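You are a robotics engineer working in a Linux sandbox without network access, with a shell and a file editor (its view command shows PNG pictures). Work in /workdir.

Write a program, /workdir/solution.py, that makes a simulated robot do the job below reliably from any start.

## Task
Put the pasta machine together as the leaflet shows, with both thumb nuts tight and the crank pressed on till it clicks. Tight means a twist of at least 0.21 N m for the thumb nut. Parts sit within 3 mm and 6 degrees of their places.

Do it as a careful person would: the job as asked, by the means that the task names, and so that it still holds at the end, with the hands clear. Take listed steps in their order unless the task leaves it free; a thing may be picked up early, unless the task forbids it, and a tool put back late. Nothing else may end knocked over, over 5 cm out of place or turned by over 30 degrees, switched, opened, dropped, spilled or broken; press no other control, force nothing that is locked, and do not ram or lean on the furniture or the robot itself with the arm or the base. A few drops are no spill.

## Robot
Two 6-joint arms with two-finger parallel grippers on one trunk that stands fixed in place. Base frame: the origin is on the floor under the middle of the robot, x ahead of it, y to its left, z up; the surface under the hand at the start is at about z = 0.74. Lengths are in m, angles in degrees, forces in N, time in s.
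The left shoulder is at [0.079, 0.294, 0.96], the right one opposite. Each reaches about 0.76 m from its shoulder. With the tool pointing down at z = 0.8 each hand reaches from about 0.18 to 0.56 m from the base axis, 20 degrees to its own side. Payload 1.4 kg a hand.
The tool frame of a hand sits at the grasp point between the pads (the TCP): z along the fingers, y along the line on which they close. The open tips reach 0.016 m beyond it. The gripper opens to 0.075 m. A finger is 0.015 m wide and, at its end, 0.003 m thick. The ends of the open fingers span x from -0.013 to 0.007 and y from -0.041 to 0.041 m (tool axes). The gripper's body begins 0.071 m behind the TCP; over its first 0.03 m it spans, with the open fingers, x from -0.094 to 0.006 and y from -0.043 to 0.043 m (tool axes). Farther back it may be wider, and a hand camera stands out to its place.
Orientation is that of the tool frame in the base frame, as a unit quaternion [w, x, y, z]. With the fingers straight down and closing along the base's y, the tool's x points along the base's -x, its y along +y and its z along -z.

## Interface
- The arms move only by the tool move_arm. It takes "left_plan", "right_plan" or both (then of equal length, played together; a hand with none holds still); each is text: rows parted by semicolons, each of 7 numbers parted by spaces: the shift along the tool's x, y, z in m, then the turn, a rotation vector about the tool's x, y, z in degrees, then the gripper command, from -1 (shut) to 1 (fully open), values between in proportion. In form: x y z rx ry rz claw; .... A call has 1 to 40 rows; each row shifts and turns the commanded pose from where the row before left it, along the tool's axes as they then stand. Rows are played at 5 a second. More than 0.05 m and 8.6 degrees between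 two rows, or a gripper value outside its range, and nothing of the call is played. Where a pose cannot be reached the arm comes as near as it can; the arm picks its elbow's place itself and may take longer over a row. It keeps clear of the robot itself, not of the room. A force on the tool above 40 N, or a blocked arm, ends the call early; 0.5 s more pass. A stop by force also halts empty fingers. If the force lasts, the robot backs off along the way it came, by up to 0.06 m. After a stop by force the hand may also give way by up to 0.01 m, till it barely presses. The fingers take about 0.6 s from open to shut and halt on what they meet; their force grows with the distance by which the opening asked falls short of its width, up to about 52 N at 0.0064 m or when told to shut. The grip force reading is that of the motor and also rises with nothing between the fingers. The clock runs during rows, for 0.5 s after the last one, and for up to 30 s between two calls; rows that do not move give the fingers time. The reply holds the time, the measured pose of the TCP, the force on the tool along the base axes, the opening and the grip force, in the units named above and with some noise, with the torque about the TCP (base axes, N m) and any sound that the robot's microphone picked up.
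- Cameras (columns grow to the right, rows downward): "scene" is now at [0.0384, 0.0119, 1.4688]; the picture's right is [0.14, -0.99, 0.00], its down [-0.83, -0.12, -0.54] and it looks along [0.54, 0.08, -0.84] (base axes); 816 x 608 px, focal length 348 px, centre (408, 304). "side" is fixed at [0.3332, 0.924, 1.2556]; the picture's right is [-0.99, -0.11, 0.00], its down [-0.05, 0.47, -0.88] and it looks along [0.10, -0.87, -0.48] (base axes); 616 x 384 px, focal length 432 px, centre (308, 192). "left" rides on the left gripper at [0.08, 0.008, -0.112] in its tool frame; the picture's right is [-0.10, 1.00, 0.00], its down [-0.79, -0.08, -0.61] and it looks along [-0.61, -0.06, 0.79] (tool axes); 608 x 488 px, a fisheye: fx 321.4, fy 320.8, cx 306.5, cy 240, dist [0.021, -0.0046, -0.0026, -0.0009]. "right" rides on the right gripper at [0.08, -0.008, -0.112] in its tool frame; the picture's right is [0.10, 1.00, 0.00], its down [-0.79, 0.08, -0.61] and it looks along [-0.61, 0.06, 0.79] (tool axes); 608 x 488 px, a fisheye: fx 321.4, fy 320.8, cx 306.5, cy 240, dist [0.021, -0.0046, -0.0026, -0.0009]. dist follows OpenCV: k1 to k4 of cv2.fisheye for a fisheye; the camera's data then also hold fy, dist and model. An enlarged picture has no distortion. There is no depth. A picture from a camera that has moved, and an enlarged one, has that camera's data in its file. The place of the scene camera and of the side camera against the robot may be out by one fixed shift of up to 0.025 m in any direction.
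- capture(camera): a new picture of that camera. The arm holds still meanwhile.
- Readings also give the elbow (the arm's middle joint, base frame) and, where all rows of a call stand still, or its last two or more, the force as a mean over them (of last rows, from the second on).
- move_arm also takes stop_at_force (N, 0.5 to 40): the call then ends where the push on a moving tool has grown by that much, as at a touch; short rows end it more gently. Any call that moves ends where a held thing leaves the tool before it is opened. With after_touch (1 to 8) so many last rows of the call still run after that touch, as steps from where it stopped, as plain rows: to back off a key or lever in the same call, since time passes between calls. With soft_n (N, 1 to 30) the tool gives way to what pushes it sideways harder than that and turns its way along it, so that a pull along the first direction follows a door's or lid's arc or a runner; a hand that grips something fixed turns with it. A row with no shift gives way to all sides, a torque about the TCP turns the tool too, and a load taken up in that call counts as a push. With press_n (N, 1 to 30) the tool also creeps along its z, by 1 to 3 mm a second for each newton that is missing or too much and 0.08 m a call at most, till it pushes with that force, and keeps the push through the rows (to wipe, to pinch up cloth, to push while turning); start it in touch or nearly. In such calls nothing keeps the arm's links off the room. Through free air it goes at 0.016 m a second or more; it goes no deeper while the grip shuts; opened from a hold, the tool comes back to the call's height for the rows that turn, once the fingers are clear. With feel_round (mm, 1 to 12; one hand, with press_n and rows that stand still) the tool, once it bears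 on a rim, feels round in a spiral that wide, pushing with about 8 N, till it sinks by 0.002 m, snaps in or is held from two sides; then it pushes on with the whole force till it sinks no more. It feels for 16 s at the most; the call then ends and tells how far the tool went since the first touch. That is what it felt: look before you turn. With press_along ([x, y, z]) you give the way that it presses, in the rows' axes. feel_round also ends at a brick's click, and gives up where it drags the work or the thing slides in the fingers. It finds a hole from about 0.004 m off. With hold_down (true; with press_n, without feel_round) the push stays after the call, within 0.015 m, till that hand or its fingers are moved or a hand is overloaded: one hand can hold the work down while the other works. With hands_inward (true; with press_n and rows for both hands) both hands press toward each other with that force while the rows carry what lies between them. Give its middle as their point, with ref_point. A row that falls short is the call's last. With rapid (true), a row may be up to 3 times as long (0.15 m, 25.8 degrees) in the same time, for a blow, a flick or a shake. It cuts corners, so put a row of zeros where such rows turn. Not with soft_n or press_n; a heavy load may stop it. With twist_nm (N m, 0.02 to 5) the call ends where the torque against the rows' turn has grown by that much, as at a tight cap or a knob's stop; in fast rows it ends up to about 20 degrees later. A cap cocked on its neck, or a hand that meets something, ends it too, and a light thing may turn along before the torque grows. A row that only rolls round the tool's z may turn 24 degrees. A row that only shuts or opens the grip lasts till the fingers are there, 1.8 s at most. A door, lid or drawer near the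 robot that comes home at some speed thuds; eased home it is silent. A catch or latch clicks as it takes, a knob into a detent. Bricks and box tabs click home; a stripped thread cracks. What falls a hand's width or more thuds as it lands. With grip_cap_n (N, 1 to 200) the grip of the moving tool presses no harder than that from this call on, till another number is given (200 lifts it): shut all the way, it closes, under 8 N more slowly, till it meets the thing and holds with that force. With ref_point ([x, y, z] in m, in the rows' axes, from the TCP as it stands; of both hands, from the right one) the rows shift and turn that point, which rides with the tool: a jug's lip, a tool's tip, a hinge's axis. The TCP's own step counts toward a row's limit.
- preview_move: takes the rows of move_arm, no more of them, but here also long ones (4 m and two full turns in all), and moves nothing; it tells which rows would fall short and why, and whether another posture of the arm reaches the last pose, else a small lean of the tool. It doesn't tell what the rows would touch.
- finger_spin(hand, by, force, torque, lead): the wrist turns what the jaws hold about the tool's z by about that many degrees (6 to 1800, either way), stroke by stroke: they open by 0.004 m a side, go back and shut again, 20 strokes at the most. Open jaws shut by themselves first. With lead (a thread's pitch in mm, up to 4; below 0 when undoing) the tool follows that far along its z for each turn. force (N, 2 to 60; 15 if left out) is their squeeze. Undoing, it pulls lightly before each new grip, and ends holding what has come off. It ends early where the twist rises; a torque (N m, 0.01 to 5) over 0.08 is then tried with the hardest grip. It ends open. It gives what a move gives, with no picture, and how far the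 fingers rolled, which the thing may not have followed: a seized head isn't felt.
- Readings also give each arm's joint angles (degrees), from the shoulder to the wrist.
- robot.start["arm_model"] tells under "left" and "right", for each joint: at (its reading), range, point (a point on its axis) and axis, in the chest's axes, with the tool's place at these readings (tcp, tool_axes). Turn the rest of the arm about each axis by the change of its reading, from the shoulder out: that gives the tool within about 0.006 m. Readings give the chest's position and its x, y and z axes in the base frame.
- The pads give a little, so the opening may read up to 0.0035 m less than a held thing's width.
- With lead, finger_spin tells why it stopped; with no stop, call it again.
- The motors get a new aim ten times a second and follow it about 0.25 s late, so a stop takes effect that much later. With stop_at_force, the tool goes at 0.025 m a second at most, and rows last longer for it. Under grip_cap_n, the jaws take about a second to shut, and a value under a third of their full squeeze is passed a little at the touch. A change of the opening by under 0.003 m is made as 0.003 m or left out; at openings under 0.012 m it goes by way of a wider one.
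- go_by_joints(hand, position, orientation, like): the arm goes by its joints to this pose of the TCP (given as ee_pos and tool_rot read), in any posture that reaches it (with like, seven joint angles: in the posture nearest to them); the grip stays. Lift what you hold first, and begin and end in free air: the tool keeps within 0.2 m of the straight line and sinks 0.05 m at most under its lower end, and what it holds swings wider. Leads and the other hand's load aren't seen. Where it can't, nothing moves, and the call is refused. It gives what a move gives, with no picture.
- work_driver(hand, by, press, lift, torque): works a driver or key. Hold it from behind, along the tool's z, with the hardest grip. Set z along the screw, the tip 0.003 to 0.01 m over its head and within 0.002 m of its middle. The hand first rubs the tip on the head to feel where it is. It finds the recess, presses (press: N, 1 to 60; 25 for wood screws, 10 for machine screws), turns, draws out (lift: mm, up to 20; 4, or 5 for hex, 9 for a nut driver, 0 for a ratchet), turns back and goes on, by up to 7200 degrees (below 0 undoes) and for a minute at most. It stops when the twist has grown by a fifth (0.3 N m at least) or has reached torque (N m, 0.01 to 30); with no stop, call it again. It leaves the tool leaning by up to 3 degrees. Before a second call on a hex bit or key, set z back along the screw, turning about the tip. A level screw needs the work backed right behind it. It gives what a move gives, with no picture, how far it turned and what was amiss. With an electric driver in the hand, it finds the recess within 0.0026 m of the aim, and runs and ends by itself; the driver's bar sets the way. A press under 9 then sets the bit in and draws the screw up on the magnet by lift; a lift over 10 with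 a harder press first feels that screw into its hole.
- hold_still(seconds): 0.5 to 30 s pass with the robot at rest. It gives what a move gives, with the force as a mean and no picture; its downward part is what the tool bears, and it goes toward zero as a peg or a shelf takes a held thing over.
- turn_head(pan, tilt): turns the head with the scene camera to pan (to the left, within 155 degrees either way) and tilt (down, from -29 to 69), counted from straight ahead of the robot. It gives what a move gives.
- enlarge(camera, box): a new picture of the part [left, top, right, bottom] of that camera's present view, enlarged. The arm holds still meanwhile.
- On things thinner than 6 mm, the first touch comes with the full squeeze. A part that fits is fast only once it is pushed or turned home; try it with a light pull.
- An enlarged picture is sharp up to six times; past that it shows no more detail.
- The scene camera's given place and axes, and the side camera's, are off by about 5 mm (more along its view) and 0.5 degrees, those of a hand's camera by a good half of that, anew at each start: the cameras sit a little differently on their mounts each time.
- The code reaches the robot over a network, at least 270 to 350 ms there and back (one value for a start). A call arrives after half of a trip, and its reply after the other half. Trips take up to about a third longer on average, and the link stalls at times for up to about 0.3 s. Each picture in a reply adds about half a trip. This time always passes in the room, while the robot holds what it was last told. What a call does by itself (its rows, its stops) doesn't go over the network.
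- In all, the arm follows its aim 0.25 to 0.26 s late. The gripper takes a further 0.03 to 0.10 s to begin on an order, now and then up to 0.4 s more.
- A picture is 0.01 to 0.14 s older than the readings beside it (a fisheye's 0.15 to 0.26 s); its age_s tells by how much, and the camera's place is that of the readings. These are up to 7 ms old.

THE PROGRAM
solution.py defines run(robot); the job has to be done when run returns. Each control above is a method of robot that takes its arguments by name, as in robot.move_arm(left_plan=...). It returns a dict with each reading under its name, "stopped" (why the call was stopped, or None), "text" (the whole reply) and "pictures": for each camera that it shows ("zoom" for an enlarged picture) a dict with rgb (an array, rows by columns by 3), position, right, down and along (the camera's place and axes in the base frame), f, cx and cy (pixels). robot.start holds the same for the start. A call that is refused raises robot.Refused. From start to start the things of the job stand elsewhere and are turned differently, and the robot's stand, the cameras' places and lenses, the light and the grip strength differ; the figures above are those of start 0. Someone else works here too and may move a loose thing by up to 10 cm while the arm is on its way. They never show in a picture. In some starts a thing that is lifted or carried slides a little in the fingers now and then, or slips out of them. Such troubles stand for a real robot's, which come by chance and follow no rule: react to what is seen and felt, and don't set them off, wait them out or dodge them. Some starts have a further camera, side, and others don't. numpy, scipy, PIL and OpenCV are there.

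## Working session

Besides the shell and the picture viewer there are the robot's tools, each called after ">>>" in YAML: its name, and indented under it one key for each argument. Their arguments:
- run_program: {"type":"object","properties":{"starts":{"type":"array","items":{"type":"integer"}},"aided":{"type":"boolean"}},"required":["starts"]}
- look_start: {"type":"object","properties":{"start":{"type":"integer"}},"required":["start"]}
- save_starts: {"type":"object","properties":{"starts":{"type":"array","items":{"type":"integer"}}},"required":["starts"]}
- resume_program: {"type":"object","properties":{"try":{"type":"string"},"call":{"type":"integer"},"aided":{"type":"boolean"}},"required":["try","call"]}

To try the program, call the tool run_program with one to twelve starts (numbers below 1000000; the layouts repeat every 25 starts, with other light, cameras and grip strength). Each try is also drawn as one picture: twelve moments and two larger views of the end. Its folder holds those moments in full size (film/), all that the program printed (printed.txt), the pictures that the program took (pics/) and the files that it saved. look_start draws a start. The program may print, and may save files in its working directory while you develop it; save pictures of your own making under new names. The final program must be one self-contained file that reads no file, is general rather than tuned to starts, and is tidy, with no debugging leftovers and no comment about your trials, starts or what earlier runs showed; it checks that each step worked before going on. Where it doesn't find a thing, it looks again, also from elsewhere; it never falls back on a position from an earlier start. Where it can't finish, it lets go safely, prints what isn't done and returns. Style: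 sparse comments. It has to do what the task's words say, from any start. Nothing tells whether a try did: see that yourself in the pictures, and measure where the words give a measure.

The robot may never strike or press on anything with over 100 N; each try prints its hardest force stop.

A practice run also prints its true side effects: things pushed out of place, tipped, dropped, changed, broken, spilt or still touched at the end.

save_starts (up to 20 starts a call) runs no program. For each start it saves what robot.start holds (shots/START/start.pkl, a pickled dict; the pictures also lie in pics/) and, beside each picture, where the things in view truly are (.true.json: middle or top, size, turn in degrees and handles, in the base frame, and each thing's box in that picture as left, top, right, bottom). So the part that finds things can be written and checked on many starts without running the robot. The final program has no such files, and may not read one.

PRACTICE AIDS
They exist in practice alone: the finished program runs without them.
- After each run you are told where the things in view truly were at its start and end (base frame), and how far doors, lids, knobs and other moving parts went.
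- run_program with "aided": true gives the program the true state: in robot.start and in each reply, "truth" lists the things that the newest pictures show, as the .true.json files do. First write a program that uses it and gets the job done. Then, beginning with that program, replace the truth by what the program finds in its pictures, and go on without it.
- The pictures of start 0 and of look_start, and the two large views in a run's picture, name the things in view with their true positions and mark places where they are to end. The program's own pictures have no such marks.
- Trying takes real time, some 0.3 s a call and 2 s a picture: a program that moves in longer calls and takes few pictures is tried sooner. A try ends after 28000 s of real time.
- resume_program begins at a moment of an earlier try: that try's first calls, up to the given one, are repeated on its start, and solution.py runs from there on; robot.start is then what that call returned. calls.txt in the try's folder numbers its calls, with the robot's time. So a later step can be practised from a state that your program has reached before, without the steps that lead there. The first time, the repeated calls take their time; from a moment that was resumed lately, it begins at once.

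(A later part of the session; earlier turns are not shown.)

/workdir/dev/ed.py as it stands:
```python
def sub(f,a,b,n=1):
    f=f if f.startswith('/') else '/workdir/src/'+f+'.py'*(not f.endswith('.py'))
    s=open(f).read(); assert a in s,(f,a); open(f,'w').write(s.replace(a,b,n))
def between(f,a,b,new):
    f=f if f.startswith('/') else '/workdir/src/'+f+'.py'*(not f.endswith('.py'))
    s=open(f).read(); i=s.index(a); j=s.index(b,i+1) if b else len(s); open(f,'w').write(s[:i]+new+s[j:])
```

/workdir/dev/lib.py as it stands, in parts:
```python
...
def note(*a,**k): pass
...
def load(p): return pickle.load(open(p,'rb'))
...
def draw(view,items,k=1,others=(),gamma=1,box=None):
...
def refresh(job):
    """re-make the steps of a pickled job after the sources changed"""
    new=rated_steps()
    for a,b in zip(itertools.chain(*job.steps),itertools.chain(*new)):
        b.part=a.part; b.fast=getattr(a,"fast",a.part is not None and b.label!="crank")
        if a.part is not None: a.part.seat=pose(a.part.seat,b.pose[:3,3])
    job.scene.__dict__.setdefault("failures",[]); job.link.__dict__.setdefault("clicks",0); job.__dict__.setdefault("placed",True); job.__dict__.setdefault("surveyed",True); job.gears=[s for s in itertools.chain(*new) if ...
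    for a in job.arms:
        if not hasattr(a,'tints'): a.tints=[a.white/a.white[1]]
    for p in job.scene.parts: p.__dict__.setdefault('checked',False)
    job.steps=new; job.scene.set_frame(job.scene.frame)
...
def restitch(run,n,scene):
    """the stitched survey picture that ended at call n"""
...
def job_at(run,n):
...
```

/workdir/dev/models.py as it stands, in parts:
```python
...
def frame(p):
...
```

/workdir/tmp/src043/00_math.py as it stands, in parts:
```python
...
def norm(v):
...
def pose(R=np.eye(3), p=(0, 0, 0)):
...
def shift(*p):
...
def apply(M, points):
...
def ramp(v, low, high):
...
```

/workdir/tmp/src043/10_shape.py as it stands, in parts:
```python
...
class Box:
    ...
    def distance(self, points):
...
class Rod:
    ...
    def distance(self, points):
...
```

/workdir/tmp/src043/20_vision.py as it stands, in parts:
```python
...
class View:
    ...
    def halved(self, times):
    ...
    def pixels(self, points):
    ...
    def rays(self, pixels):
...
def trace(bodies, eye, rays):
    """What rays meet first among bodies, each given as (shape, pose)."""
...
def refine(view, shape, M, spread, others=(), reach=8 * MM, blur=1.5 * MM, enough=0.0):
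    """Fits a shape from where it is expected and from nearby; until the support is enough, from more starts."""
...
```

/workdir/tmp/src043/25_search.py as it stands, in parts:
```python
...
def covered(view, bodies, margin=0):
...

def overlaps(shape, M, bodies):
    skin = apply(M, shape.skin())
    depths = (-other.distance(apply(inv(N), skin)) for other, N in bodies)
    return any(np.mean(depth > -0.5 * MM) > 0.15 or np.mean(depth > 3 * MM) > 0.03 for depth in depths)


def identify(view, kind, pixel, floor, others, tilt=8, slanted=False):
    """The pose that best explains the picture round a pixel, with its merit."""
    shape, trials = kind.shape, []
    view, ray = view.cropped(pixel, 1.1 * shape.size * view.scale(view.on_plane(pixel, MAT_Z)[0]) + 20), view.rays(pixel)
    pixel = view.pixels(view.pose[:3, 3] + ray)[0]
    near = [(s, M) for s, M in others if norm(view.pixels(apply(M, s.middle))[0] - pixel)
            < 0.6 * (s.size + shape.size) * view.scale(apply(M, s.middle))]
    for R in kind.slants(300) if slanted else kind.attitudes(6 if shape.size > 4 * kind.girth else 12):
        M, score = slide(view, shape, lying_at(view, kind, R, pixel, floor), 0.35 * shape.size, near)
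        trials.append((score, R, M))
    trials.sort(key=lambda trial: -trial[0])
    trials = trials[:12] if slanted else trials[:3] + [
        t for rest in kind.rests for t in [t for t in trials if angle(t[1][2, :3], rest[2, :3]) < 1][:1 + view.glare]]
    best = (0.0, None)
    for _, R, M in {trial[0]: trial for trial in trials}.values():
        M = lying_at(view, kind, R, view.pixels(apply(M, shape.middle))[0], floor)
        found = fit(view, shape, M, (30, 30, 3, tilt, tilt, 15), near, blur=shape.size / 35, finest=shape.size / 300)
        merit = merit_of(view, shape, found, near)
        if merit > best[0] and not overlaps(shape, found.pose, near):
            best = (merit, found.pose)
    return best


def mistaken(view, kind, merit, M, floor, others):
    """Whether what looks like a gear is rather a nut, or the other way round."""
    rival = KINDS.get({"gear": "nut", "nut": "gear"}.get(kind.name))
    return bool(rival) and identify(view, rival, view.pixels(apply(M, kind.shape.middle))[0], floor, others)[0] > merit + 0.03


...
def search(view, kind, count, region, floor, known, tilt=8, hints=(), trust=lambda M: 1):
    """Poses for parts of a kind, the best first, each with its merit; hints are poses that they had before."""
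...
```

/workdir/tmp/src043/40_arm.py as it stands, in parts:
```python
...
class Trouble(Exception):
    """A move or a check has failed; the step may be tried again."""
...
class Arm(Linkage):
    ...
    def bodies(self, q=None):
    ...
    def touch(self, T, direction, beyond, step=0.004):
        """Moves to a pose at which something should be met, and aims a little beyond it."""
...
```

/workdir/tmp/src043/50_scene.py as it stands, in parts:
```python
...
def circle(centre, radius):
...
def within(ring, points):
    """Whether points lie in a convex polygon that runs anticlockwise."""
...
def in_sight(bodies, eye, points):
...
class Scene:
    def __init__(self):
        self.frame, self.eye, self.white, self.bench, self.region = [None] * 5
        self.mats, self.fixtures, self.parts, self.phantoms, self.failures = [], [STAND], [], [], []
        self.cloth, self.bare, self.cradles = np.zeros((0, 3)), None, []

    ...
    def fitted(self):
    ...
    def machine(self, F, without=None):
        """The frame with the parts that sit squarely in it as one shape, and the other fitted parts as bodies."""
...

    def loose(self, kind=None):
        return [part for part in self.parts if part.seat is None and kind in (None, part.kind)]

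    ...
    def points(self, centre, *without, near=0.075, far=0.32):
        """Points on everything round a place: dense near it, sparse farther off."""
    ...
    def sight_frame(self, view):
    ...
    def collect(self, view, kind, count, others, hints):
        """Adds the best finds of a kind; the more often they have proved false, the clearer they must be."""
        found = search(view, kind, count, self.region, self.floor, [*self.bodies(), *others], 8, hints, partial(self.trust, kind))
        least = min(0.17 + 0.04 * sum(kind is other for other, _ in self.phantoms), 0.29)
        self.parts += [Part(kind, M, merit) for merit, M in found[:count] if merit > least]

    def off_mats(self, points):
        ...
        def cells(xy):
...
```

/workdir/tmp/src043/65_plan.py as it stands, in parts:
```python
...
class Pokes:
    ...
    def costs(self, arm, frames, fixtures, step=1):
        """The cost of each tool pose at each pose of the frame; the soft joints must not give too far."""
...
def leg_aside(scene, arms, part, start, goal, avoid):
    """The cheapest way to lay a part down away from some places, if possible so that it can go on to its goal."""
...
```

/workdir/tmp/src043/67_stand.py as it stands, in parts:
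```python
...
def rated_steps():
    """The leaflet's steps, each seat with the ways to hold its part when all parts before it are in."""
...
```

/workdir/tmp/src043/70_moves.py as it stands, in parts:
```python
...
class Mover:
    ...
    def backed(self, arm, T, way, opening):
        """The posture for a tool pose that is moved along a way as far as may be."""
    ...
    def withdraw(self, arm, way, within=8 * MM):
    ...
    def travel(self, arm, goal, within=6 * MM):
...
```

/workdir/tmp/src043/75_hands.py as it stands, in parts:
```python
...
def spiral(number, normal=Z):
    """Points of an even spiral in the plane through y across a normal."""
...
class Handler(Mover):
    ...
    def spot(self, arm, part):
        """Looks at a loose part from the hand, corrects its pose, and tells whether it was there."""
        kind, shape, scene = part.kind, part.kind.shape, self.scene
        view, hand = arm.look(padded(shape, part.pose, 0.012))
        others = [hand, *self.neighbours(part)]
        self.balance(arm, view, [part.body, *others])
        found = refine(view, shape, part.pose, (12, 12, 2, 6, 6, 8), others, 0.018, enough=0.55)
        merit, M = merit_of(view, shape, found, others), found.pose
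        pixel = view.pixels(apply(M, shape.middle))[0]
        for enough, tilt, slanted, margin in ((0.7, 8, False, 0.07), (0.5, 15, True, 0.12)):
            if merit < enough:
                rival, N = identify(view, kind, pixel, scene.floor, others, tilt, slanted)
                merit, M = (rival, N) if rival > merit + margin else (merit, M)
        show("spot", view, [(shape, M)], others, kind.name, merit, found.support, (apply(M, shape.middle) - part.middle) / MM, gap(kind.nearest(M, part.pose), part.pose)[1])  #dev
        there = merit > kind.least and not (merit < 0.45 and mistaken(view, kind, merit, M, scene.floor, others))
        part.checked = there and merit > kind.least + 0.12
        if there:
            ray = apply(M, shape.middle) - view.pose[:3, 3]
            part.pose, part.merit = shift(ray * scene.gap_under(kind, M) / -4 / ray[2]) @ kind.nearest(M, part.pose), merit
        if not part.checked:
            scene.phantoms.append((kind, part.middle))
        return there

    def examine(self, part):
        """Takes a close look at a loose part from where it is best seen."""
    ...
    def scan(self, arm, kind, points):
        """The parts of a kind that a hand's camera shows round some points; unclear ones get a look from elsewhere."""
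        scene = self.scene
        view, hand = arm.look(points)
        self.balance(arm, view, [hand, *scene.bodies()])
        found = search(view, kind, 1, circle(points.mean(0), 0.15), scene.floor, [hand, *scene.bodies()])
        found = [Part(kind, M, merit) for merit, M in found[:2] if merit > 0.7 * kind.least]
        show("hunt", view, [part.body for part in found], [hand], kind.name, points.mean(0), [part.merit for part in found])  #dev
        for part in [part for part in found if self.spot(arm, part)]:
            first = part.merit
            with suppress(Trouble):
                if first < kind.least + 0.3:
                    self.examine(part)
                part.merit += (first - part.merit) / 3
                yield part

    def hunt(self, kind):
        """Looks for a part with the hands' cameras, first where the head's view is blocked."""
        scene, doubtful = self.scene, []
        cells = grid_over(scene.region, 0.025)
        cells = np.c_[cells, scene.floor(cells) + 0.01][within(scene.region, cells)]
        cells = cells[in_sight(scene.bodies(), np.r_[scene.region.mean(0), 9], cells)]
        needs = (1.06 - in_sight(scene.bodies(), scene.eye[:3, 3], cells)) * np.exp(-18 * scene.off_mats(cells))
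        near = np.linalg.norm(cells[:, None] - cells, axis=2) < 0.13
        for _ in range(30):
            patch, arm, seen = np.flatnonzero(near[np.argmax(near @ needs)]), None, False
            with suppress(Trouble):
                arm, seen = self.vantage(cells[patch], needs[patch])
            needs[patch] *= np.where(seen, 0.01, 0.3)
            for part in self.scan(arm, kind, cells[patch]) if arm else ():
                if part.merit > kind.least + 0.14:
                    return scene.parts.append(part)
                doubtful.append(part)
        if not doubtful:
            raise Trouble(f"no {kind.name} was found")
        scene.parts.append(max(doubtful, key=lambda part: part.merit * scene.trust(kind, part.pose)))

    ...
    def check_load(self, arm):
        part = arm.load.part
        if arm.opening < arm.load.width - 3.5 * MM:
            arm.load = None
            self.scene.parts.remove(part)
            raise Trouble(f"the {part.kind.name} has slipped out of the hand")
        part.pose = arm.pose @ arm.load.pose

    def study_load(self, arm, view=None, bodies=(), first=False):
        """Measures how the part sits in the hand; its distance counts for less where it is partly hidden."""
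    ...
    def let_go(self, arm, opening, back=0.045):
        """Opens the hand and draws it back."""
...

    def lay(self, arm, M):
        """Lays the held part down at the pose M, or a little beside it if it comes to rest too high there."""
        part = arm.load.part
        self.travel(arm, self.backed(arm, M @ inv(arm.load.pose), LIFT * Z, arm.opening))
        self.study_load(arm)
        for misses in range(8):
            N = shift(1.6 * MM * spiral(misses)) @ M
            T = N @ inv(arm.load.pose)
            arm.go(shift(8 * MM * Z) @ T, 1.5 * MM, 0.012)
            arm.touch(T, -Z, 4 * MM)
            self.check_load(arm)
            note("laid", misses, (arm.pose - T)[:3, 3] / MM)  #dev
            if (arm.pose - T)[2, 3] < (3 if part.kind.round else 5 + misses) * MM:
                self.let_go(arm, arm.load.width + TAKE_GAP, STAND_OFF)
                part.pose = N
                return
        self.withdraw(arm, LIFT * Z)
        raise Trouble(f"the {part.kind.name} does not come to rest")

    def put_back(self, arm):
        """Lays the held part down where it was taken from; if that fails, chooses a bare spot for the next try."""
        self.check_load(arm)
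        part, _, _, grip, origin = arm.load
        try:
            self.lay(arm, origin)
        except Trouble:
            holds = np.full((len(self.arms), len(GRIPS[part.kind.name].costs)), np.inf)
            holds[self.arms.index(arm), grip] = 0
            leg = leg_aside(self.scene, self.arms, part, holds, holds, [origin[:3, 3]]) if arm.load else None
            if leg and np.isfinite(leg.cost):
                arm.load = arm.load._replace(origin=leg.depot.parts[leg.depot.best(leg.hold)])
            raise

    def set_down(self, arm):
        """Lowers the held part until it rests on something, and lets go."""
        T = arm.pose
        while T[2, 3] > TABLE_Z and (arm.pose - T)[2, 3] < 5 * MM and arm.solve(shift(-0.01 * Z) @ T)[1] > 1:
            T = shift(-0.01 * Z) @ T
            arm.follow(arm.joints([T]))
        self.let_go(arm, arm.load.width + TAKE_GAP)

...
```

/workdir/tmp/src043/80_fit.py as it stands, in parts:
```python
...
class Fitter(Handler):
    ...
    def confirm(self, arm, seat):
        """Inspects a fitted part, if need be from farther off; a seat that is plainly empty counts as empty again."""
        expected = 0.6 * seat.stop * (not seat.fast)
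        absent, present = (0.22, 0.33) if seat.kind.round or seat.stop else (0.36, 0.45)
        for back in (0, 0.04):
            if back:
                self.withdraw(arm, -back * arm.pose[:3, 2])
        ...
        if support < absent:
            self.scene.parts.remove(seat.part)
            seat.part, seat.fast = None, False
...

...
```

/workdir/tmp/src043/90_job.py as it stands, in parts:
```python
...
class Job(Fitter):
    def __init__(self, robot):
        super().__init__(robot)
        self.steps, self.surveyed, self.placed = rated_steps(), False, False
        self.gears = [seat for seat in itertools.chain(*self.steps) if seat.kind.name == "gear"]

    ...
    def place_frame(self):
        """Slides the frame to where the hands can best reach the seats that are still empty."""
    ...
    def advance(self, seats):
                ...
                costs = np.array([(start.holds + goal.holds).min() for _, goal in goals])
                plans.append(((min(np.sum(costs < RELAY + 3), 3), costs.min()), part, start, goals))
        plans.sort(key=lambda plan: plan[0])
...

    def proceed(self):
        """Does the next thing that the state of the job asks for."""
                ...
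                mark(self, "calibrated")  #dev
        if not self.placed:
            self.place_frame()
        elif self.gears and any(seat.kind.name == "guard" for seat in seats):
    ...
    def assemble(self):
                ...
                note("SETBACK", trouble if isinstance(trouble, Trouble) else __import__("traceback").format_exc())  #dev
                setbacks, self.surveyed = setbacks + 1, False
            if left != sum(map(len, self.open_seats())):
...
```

```bash
cd /workdir; cat > /tmp/e.py <<'E'
from ed import *
sub('25_search','def identify(view, kind, pixel, floor, others, tilt=8, slanted=False):','def identify(view, kind, pixel, floor, others, tilt=8, slanted=False, rise=3):')
sub('25_search','(30, 30, 3, tilt, tilt, 15)','(30, 30, rise, tilt, tilt, 15)')
sub('25_search','def mistaken(','''def flaws(view, kind, machine, others):
    """The pixels at which the machine looks most as if a part of this kind lay on it."""
    scale = view.scale(apply(machine[1], machine[0].middle))
    level = max(0, int(round(np.log2(kind.girth * scale / 10))))
    small, girth = view.halved(level), kind.girth * scale / 2 ** level
    where, field = np.nonzero(covered(small, [machine])), np.zeros(small.image.shape[:2], np.float32)
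    material = trace([machine, *others], view.pose[:3, 3], small.rays(np.c_[where[::-1]]))[2]
    like, red = small.like(kind.colour)[where], small.like(RED)[where]
    field[where] = np.where(material == RED, (1 - red) * (0.4 + 0.6 * like), 0.5 * like * ~np.isin(material, (kind.colour, OTHER)))
    field = cv2.GaussianBlur(field, (0, 0), girth / 3)
    for _ in range(3):
        _, value, _, peak = cv2.minMaxLoc(field)
        cv2.circle(field, peak, int(1.5 * girth), 0, -1)
        if value > 0.15:
            yield np.array(peak) * 2.0 ** level


def perched(view, kind, machine, others):
    """Poses in which a part may have come to rest on the machine, each with its merit."""
    found = []
    for pixel, height, slanted in itertools.product(flaws(view, kind, machine, others), (12, 45, 80, 115, 145), (False, True)):
        floor = TABLE_Z + height * MM - kind.lift
        merit, M = identify(view, kind, pixel, lambda xy: floor, [machine, *others], 15, slanted, 3 if height == 12 else 20)
        if merit:
            skin = apply(M, kind.shape.skin())
            apart = min(shape.distance(apply(inv(N), skin)).min() for shape, N in (machine, *others))
            found.append((merit * (1 - ramp(apart, 2 * MM, 15 * MM)), M))
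    return found


def mistaken(''')
E
./py /tmp/e.py
cat > /tmp/a.py <<'E'
from lib import *
ims=[]
for run,ns in (('043_start102',(127,170,225)),('043_start109',(97,139))):
    for n in ns:
        job=job_at(run,n); sc=job.scene; v=restitch(run,n,sc)
        sc.sight_frame(v); m,others=sc.machine(sc.frame); kind=KINDS['grooved roller']; t=time.time()
        f=sorted(perched(v,kind,(m,sc.frame),others),key=lambda f:-f[0])
        print(run,n,len(list(flaws(v,kind,(m,sc.frame),others))),time.time()-t)
        for me,M in f[:4]: L=inv(sc.frame)@M; print('  ',round(me,2),L[:3,3]*1e3,L[:3,0])
        c=v.pixels(apply(sc.frame,FRAME.middle))[0]
        im=draw(v,[(kind.shape,f[0][1])],1.2,[(FRAME,sc.frame)],0.8,[c[0]-260,c[1]-220,c[0]+260,c[1]+220]); ims.append(im)
while len(ims)%3: ims.append(ims[0]*0)
h=min(i.shape[0] for i in ims); w=min(i.shape[1] for i in ims)
cv2.imwrite('/workdir/tmp/m.png',np.vstack([np.hstack([i[:h,:w] for i in ims[k:k+3]]) for k in range(0,len(ims),3)])[...,::-1])
E
rm -f tmp/m.png; ./py /tmp/a.py
```

```text
043_start102 127 3 32.4653103351593
   0.63 [ 14.8338 -47.7124 135.0205] [-0.9948 -0.0995 -0.0221]
   0.63 [ 14.8131 -47.7131 135.0254] [-0.9948 -0.0989 -0.0233]
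   0.63 [ 14.8072 -47.6986 134.9888] [-0.9948 -0.0991 -0.0229]
   0.63 [ 14.9172 -47.9459 135.4969] [0.9949 0.0967 0.0276]
043_start102 170 3 33.488558292388916
   0.62 [ 14.8935 -48.0723 135.7623] [-0.9953 -0.0893 -0.0365]
   0.62 [ 14.9656 -48.1683 135.9584] [-0.9954 -0.0883 -0.0383]
   0.62 [ 14.9673 -48.1664 135.9487] [-0.9954 -0.0885 -0.038 ]
   0.62 [ 15.0087 -48.1582 135.9375] [0.9953 0.0896 0.0363]Traceback (most recent call last):
  File "/tmp/a.py", line 7, in <module>
    f=sorted(perched(v,kind,(m,sc.frame),others),key=lambda f:-f[0])
             ~~~~~~~^^^^^^^^^^^^^^^^^^^^^^^^^^^^
  File "/workdir/src/25_search.py", line 144, in perched
    merit, M = identify(view, kind, pixel, lambda xy: floor, [machine, *others], 15, slanted, 3 if height == 12 else 20)
               ~~~~~~~~^^^^^^^^^^^^^^^^^^^^^^^^^^^^^^^^^^^^^^^^^^^^^^^^^^^^^^^^^^^^^^^^^^^^^^^^^^^^^^^^^^^^^^^^^^^^^^^^^
  File "/workdir/src/25_search.py", line 117, in identify
    if merit > best[0] and not overlaps(shape, found.pose, near):
                               ~~~~~~~~^^^^^^^^^^^^^^^^^^^^^^^^^
  File "/workdir/src/25_search.py", line 96, in overlaps
    return any(np.mean(depth > -0.5 * MM) > 0.15 or np.mean(depth > 3 * MM) > 0.03 for depth in depths)
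  File "/workdir/src/25_search.py", line 96, in <genexpr>
    return any(np.mean(depth > -0.5 * MM) > 0.15 or np.mean(depth > 3 * MM) > 0.03 for depth in depths)
                                                                                                ^^^^^^
  File "/workdir/src/25_search.py", line 95, in <genexpr>
    depths = (-other.distance(apply(inv(N), skin)) for other, N in bodies)
               ~~~~~~~~~~~~~~^^^^^^^^^^^^^^^^^^^^^
  File "/workdir/src/10_shape.py", line 185, in distance
    return np.min([s.distance(points) for s in self.solids if s.material != HOLE], 0)
                   ^^^^^^^^^^
AttributeError: 'Moved' object has no attribute 'distance'
```

```bash
cd /workdir; sed -n 95,196p src/10_shape.py
```

```text
            if drawn:
                phi = np.linspace(0, 2 * np.pi, max(10, int(7 * r / spacing)), endpoint=False)
                yield self.at(phi, s), np.c_[-np.sin(phi), np.cos(phi), 0 * phi][:, self.back]
        o = self.local(eye)
        ratio = (self.radii[0] + self.slope * (o[2] - self.span[0])) / max(np.hypot(o[0], o[1]), 1e-9)
        n = int(round((self.span[1] - self.span[0]) / spacing))
        if abs(ratio) < 1 and n and self.material != HOLE:
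            for side in (-1, 1):
                phi = np.arctan2(o[1], o[0]) + side * np.arccos(ratio)
                a, b = self.at(phi, self.span)
                yield a + np.outer((np.arange(n) + 0.5) / n, b - a), np.tile(unit(b - a), (n, 1))

    def skin(self, spacing):
        phi = np.linspace(0, 2 * np.pi, max(8, 4 * int(1.6 * self.radii.max() / spacing + 1)), endpoint=False)
        s = np.linspace(*self.span, int((self.span[1] - self.span[0]) / spacing) + 2)
        return self.at(phi[:, None], s[None]).reshape(-1, 3)


class Taper:
    """The solid between two rectangles, each given as (xs, ys, z)."""

    def __init__(self, first, second, material):
        self.vertices = np.array([[(xs[i], ys[j], z) for i, j in ((0, 0), (1, 0), (1, 1), (0, 1))]
                                  for xs, ys, z in (first, second)], float) * MM
        a, b = self.vertices
        self.lines = [(ring[i - 1], ring[i]) for ring in (a, b) for i in range(4)] + list(zip(a, b))
        faces = [(a[0], a[1], a[2]), (b[0], b[1], b[2])] + [(a[i - 1], a[i], b[i]) for i in range(4)]
        normals = unit([np.cross(q - p, r - p) for p, q, r in faces])
        offsets = (normals * [p for p, _, _ in faces]).sum(1)
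        sign = np.sign(offsets - normals @ self.vertices.mean((0, 1)))
        self.normals, self.offsets = normals * sign[:, None], offsets * sign
        self.lo, self.hi, self.material = self.vertices.min((0, 1)), self.vertices.max((0, 1)), material

    def cast(self, eye, rays):
        slope = rays @ self.normals.T
        t = (self.offsets - self.normals @ eye) / np.where(slope == 0, 1e-12, slope)
        enter, leave = np.where(slope < 0, t, -np.inf), np.where(slope < 0, np.inf, t).min(1)
        t = enter.max(1)
        return np.where((t < leave) & (t > 0), t, np.inf), self.normals[enter.argmax(1)]

    def distance(self, points):
        return np.maximum((points @ self.normals.T - self.offsets).max(1), Box.distance(self, points))

    def edges(self, eye, spacing):
        for a, b in self.lines:
            n = int(np.ceil(norm(b - a) / spacing))
            yield a + np.outer((np.arange(n) + 0.5) / n, b - a), np.tile(unit(b - a), (n, 1))

    def skin(self, spacing):
        rings = np.linspace(*self.vertices, int((self.hi[2] - self.lo[2]) / spacing) + 2)
        return np.vstack([np.linspace(ring[i - 1], ring[i], int(norm(ring[i] - ring[i - 1]) / spacing) + 1,
                                      endpoint=False) for ring in rings for i in range(4)])


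class Moved:
    def __init__(self, solid, offset):
        self.solid, self.offset, self.material = solid, offset, solid.material
        self.lo, self.hi = solid.lo + offset, solid.hi + offset

    def cast(self, eye, rays):
        return self.solid.cast(eye - self.offset, rays)

    def edges(self, eye, spacing):
        return ((points + self.offset, tangents) for points, tangents in self.solid.edges(eye - self.offset, spacing))


class Shape:
    def __init__(self, solids, roughness=0.0, berth=0.0):
        self.solids, self.roughness, self.berth = solids, roughness * MM, berth * MM
        self.lo, self.hi = np.min([s.lo for s in solids], 0), np.max([s.hi for s in solids], 0)
        self.bound = Box(*np.c_[self.lo, self.hi] / MM + [-0.5, 0.5], OTHER)
        self.corners = np.array(list(itertools.product(*zip(self.lo, self.hi))))
        self.middle, self.size = (self.lo + self.hi) / 2, norm(self.hi - self.lo)
        self.girth, self.skins = np.sort(self.hi - self.lo)[1], {}

    def cast(self, eye, rays):
        """Depth, normal and material where each ray first meets the shape."""
        depth, normal, material = np.full(len(rays), np.inf), np.zeros_like(rays), np.full(len(rays), OTHER)
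        rays = np.where(np.abs(rays) < 1e-9, 1e-9, rays)
        inside = self.bound.distance(eye[None])[0] < 0
        index = np.flatnonzero(np.isfinite(self.bound.cast(eye, rays)[0]) | inside)
        rays = rays[index]
        for solid in self.solids if len(index) else ():
            t, n = solid.cast(eye, rays)
            nearer = t < depth[index]
            hit = index[nearer]
            depth[hit], normal[hit], material[hit] = t[nearer], n[nearer], solid.material
        return depth, normal, material

    def distance(self, points):
        return np.min([s.distance(points) for s in self.solids if s.material != HOLE], 0)

    def edges(self, eye, spacing):
        points, tangents = zip(*(e for s in self.solids for e in s.edges(eye, spacing)))
        return np.vstack(points), np.vstack(tangents)

    def skin(self, spacing=4 * MM):
        if spacing not in self.skins:
            points = np.vstack([s.skin(spacing) for s in self.solids if s.material != HOLE])
            points = points[self.distance(points) > -0.3 * MM]
            self.skins[spacing] = points + self.berth * np.sign(points - self.middle)
        return self.skins[spacing]
```

```bash
cd /workdir; cat > /tmp/e.py <<'E'
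from ed import *
between('25_search','def flaws(','def mistaken(','''def flaws(view, kind, machine, others):
    """The pixels at which the machine's bodies look most as if a part of this kind lay on them."""
    scale = view.scale(machine[0][1][:3, 3])
    level = max(0, int(round(np.log2(kind.girth * scale / 10))))
    small, girth = view.halved(level), kind.girth * scale / 2 ** level
    where, field = np.nonzero(covered(small, machine)), np.zeros(small.image.shape[:2], np.float32)
    material = trace(machine + others, view.pose[:3, 3], small.rays(np.c_[where[::-1]]))[2]
    like, red = small.like(kind.colour)[where], small.like(RED)[where]
    field[where] = np.where(material == RED, (1 - red) * (0.4 + 0.6 * like), like * ~np.isin(material, (kind.colour, OTHER)) / 2)
    field = cv2.GaussianBlur(field, (0, 0), girth / 3)
    for _ in range(3):
        _, value, _, peak = cv2.minMaxLoc(field)
        cv2.circle(field, peak, int(1.5 * girth), 0, -1)
        if value > 0.15:
            yield np.array(peak) * 2.0 ** level


def perched(view, kind, machine, others):
    """The best pose in which a part may have come to rest on the machine, with its merit."""
    best = (0.0, None)
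    for pixel in itertools.takewhile(lambda _: best[0] < 0.5, flaws(view, kind, machine, others)):
        for height, slanted in itertools.product((12, 45, 80, 115, 145), (False, True)):
            floor, rise = TABLE_Z + height * MM - kind.lift, 3 if height == 12 else 20
            merit, M = identify(view, kind, pixel, lambda xy: floor, machine + others, 15, slanted, rise)
            if merit > best[0]:
                merit *= 1 - ramp(distance_to(machine, apply(M, kind.shape.skin())), 2 * MM, 15 * MM)
                best = max(best, (merit, M), key=lambda entry: entry[0])
    return best


''')
sub('25_search','def overlaps(','''def distance_to(bodies, points):
    return min(shape.distance(apply(inv(M), points)).min() for shape, M in bodies)


def overlaps(''')
E
./py /tmp/e.py
cat > /tmp/a.py <<'E'
from lib import *
ims=[]
for run,ns in (('043_start102',(127,170,225)),('043_start109',(97,139))):
    for n in ns:
        job=job_at(run,n); sc=job.scene; v=restitch(run,n,sc)
        sc.sight_frame(v); m=[(FRAME,sc.frame)]+[p.body for p in sc.fitted()]; kind=KINDS['grooved roller']; t=time.time()
        me,M=perched(v,kind,m,[])
        print(run,n,time.time()-t)
        L=inv(sc.frame)@M; print('  ',round(me,2),L[:3,3]*1e3,L[:3,0])
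        c=v.pixels(apply(sc.frame,FRAME.middle))[0]
        im=draw(v,[(kind.shape,M)],1.2,[(FRAME,sc.frame)],0.8,[c[0]-260,c[1]-220,c[0]+260,c[1]+220]); ims.append(im)
while len(ims)%3: ims.append(ims[0]*0)
h=min(i.shape[0] for i in ims); w=min(i.shape[1] for i in ims)
cv2.imwrite('/workdir/tmp/m.png',cv2.resize(np.vstack([np.hstack([i[:h,:w] for i in ims[k:k+3]]) for k in range(0,len(ims),3)])[...,::-1],None,fx=.7,fy=.7))
E
rm -f tmp/m.png; ./py /tmp/a.py
```

```text
043_start102 127 10.742617130279541
   0.63 [ 14.8072 -47.6986 134.9888] [-0.9948 -0.0991 -0.0229]
043_start102 170 10.96507215499878
   0.62 [ 14.8935 -48.0723 135.7623] [-0.9953 -0.0893 -0.0365]
043_start102 225 10.117457628250122
   0.61 [ 14.7358 -47.8225 134.8934] [-0.9952 -0.0922 -0.0316]
043_start109 97 35.13658046722412
   0.46 [  8.2985 -70.5742 143.5357] [ 0.9982  0.0137 -0.0592]
043_start109 139 35.19938945770264
   0.49 [  9.4467 -66.2403 144.0791] [ 0.9974 -0.0107 -0.0709]
```

View /workdir/tmp/m.png

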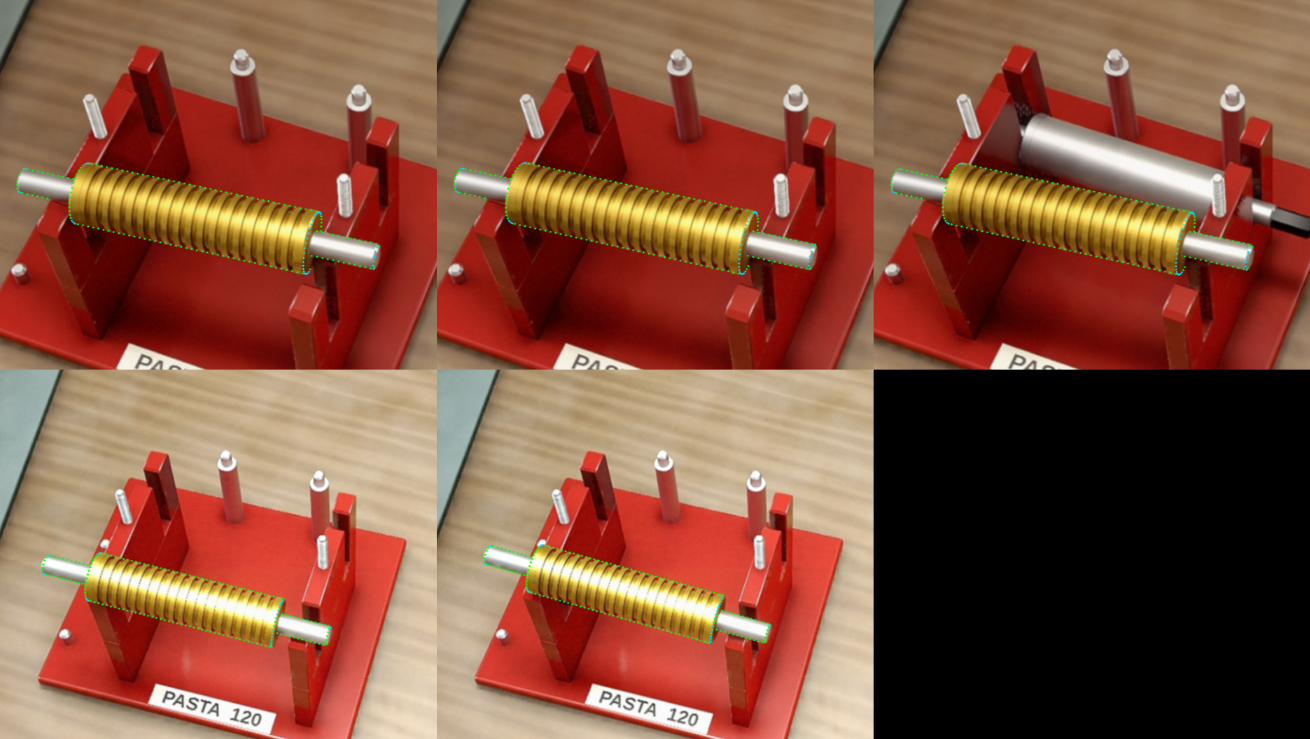

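```bash
cd /workdir; cat > /tmp/e.py <<'E'
from ed import *
sub('25_search','not overlaps(shape, found.pose, near):\n            best','not overlaps(shape, shift(4 * MM * Z) @ found.pose, near):\n            best')
sub('50_scene','self.cloth, self.bare, self.cradles = np.zeros((0, 3)), None, []','self.cloth, self.bare, self.cradles, self.dropped = np.zeros((0, 3)), None, [], []')
sub('50_scene','    def loose(self, kind=None):','''    def assembly(self):
        return [(FRAME, self.frame), *(part.body for part in self.fitted())]

    def on_machine(self, shape, M):
        return distance_to(self.assembly(), apply(M, shape.skin())) < 5 * MM

    def lose(self, part):
        self.parts.remove(part)
        self.dropped.append(part.kind)

    def strays(self, view, kind, others):
        """The pose, if any, at which a picture shows a dropped part on the machine."""
        merit, M = perched(view, kind, self.assembly(), others) if kind in self.dropped else (0, None)
        return [M] if merit > 0.2 else []

    def loose(self, kind=None):''')
sub('50_scene','''        found = search(view, kind, count, self.region,''','''        hints = hints + self.strays(view, kind, others)
        found = search(view, kind, count, self.region,''')
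sub('75_hands','''        found = refine(view, shape, part.pose, (12, 12, 2, 6, 6, 8), others, 0.018, enough=0.55)
''','''        lowest = apply(part.pose, shape.skin())[:, 2].min() - kind.lift
        floor, rise = ((lambda xy: lowest), 6) if scene.on_machine(*part.body) else (scene.floor, 2)
        found = refine(view, shape, part.pose, (12, 12, rise, 6, 6, 8), others, 0.018, enough=0.55)
''')
sub('75_hands','identify(view, kind, pixel, scene.floor, others, tilt, slanted)','identify(view, kind, pixel, floor, others, tilt, slanted, 1.5 * rise)')
sub('75_hands','mistaken(view, kind, merit, M, scene.floor, others))','mistaken(view, kind, merit, M, floor, others))')
sub('75_hands','''        found = search(view, kind, 1, circle(points.mean(0), 0.15), scene.floor, [hand, *scene.bodies()])
''','''        hints = scene.strays(view, kind, [hand]) if norm(points.mean(0) - scene.frame[:3, 3]) < 0.2 else []
        found = search(view, kind, 1, circle(points.mean(0), 0.15), scene.floor, [hand, *scene.bodies()], 8, hints)
''')
between('75_hands','        cells = np.c_[cells, scene.floor(cells) + 0.01]','        near = np.linalg.norm','''        cells = np.c_[cells, scene.floor(cells) + 0.01][within(scene.region, cells)]
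        aside = FRAME.distance(apply(inv(scene.frame), cells))
        cells[aside < 0, 2] += 0.012
        unlikely = np.minimum(scene.off_mats(cells), np.maximum(aside, 0) + (kind not in scene.dropped))
        needs = (1.06 - in_sight(scene.bodies(), scene.eye[:3, 3], cells)) * np.exp(-18 * unlikely)
        needs *= in_sight(scene.bodies(), np.r_[scene.region.mean(0), 9], cells)
''')
sub('75_hands','''            patch, arm, seen = np.flatnonzero(near[np.argmax(near @ needs)]), None, False''','''            patch, arm, seen = np.flatnonzero(near[np.argmax(near @ needs)] * needs), None, False''')
sub('75_hands','raise Trouble(f"no {kind.name} was found")','raise Trouble(f"no {kind.name} was found", 4)')
sub('75_hands','''            self.scene.parts.remove(part)
            raise Trouble(f"the {part.kind.name} has slipped''','''            self.scene.lose(part)
            raise Trouble(f"the {part.kind.name} has slipped''')
sub('80_fit','self.scene.parts.remove(seat.part)','self.scene.lose(seat.part)')
between('75_hands','    def lay(','    def set_down(','''    def lay(self, arm, M):
        """Lays the held part down at the pose M, or a little beside it if it comes to rest too high there."""
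        part, lowest = arm.load.part, 7 * MM
        self.travel(arm, self.backed(arm, M @ inv(arm.load.pose), LIFT * Z, arm.opening))
        self.study_load(arm)
        for misses in range(9):
            N = shift(1.6 * MM * spiral(misses % 6)) @ M
            T = N @ inv(arm.load.pose)
            arm.go(shift(8 * MM * Z) @ T, 1.5 * MM, 0.012)
            arm.touch(T, -Z, 4 * MM)
            self.check_load(arm)
            height = (arm.pose - T)[2, 3]
            note("laid", misses, (arm.pose - T)[:3, 3] / MM)  #dev
            if height < (3 if part.kind.round else 5 + misses) * MM or (misses > 3 and height < lowest + MM):
                self.let_go(arm, arm.load.width + TAKE_GAP, STAND_OFF)
                part.pose = N
                return
            lowest = min(lowest, height)
        self.withdraw(arm, LIFT * Z)
        raise Trouble(f"the {part.kind.name} does not come to rest")

    def choose_spot(self, arm):
        """Chooses a bare spot to put the held part back on."""
        part, _, _, grip, origin = arm.load
        holds = np.full((len(self.arms), len(GRIPS[part.kind.name].costs)), np.inf)
        holds[self.arms.index(arm), grip] = 0
        leg = leg_aside(self.scene, self.arms, part, holds, holds, [origin[:3, 3]])
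        if np.isfinite(leg.cost):
            arm.load = arm.load._replace(origin=leg.depot.parts[leg.depot.best(leg.hold)])

    def put_back(self, arm):
        """Lays the held part down where it was taken from, unless that was on the machine or has failed."""
        self.check_load(arm)
        if self.scene.on_machine(arm.load.part.kind.shape, arm.load.origin):
            self.choose_spot(arm)
        try:
            self.lay(arm, arm.load.origin)
        except Trouble:
            if arm.load:
                self.choose_spot(arm)
            raise

''')
sub('90_job','self.steps, self.surveyed, self.placed = rated_steps(), False, False','self.steps, self.surveyed, self.placed, self.recovered = rated_steps(), False, False, 0')
sub('90_job','plans.append(((min(np.sum(costs < RELAY + 3), 3), costs.min()), part, start, goals))','''choice = -1 if scene.on_machine(*part.body) else min(np.sum(costs < RELAY + 3), 3)
                plans.append(((choice, costs.min()), part, start, goals))''')
sub('90_job','    def proceed(self):','''    def recover(self, kind):
        """Makes sure where a dropped part has gone, so that nothing else is fitted on top of it."""
        scene, self.recovered = self.scene, len(self.scene.dropped)
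        for part in scene.loose(kind):
            try:
                if not part.checked and (part.merit < 0.35 or scene.on_machine(*part.body)):
                    self.examine(part)
            except Trouble:
                scene.parts.remove(part)
        if sum(part.kind is kind for part in scene.parts) < PARTS[kind.name]:
            self.hunt(kind)

    def proceed(self):''')
sub('90_job','''        if not self.placed:
            self.place_frame()''','''        if self.recovered < len(self.scene.dropped):
            self.recover(self.scene.dropped[-1])
        elif not self.placed:
            self.place_frame()''')
sub('90_job','setbacks, self.surveyed = setbacks + 1, False','setbacks, self.surveyed = setbacks + getattr(trouble, "weight", 1), False')
sub('/workdir/dev/lib.py','job.scene.__dict__.setdefault("failures",[]);','job.scene.__dict__.setdefault("failures",[]); job.scene.__dict__.setdefault("dropped",[]); job.__dict__.setdefault("recovered",0);')
E
./py /tmp/e.py; grep -n "class Trouble" -A4 src/*.py; grep -n "SEE hunt\|SEE spot\|SETBACK\|plan\|raked" runs/043_start113/log.txt | sed -n '/^[0-9]*:44[6-9]/,$p' | head -40 | cut -c1-200
```

```text
src/40_arm.py:3:class Trouble(Exception):
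src/40_arm.py-4-    """A move or a check has failed; the step may be tried again."""
src/40_arm.py-5-
src/40_arm.py-6-
src/40_arm.py-7-class Link:
386:448 SEE hunt block [0.47 -0.44 0.75] (0.21 0.20)
387:449 SEE spot block 0.29 0.42 [6.63 -5.77 0.02] 2.74
388:450 SEE spot block 0.39 0.47 [-20.60 4.97 -0.23] 1.84
390:452 SEE spot block 0.14 0.19 [-11.90 3.36 -0.75] 7.39
392:454 SEE spot block 0.24 0.33 [-7.52 0.85 0.06] 9.29
395:457 SEE hunt block [0.23 -0.37 0.76] (0.77)
396:458 SEE spot block 0.69 0.69 [0.21 0.90 1.41] 0.71
397:458 plan back gear side block [0.18 -0.35 0.75] 20.68 (1 25) True
400:462 SEE spot block 0.51 0.68 [-10.75 2.85 2.32] 1.88
401:462 SETBACK the block lies otherwise than planned for
404:472 SETBACK no room for the right arm
406:481 SETBACK no room for the right arm
408:490 SETBACK no room for the right arm
410:499 SETBACK no room for the right arm
412:508 SETBACK no room for the right arm
414:517 SETBACK no room for the right arm
416:526 SETBACK no room for the right arm
419:543 raked None [-1.53 0.09 -2.28] [19.13 46.19 0.00] [33.19 49.40 -10.04] [-1.00 -1.80 2.80]
421:547 SEE spot block 0.03256 0.14 [11.55 -2.93 -0.32] 4.60
422:547 SETBACK the block is not where it was seen
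426:559 SEE hunt block [0.47 -0.44 0.75] (0.33 0.20)
427:560 SEE spot block 0.29 0.38 [0.25 -0.07 -0.00] 0.51
428:561 SEE spot block 0.23 0.28 [0.01 0.38 -0.04] 2.13
430:563 SEE spot block 0.15 0.20 [3.05 -1.97 0.14] 15.70
432:565 SEE hunt block [0.23 -0.37 0.76] (0.24 0.24)
433:566 SEE spot block 0.22 0.27 [0.34 0.05 0.40] 1.83
434:567 SEE spot block 0.21 0.30 [0.38 -0.37 -0.85] 2.75
437:570 SEE hunt block [0.23 0.37 0.76] (0.33 0.31)
438:571 SEE spot block 0.24 0.29 [2.50 -0.19 0.09] 8.68
439:572 SEE spot block 0.27 0.35 [1.30 -38.82 0.90] 0.91
442:575 SEE hunt block [0.27 -0.20 0.75] (0.23 0.22)
443:576 SEE spot block 0.30 0.40 [0.29 0.12 0.19] 0.93
444:577 SEE spot block 0.10 0.30 [-5.14 -18.67 0.02] 0.99
446:579 SEE spot block 0.28 0.32 [-1.64 -3.17 0.48] 7.46
449:582 SEE hunt block [0.45 0.31 0.76] (0.26 0.25)
450:583 SEE spot block 0.18 0.28 [0.70 -8.62 0.11] 1.26
451:584 SEE spot block 0.17 0.22 [0.08 -0.17 -0.69] 2.54
454:587 SEE hunt block [0.50 -0.21 0.75] (0.28 0.20)
455:588 SEE spot block 0.28 0.35 [-0.76 -1.77 2.65] 3.62
456:589 SEE spot block 0.21 0.30 [26.69 -2.45 3.50] 10.53
```

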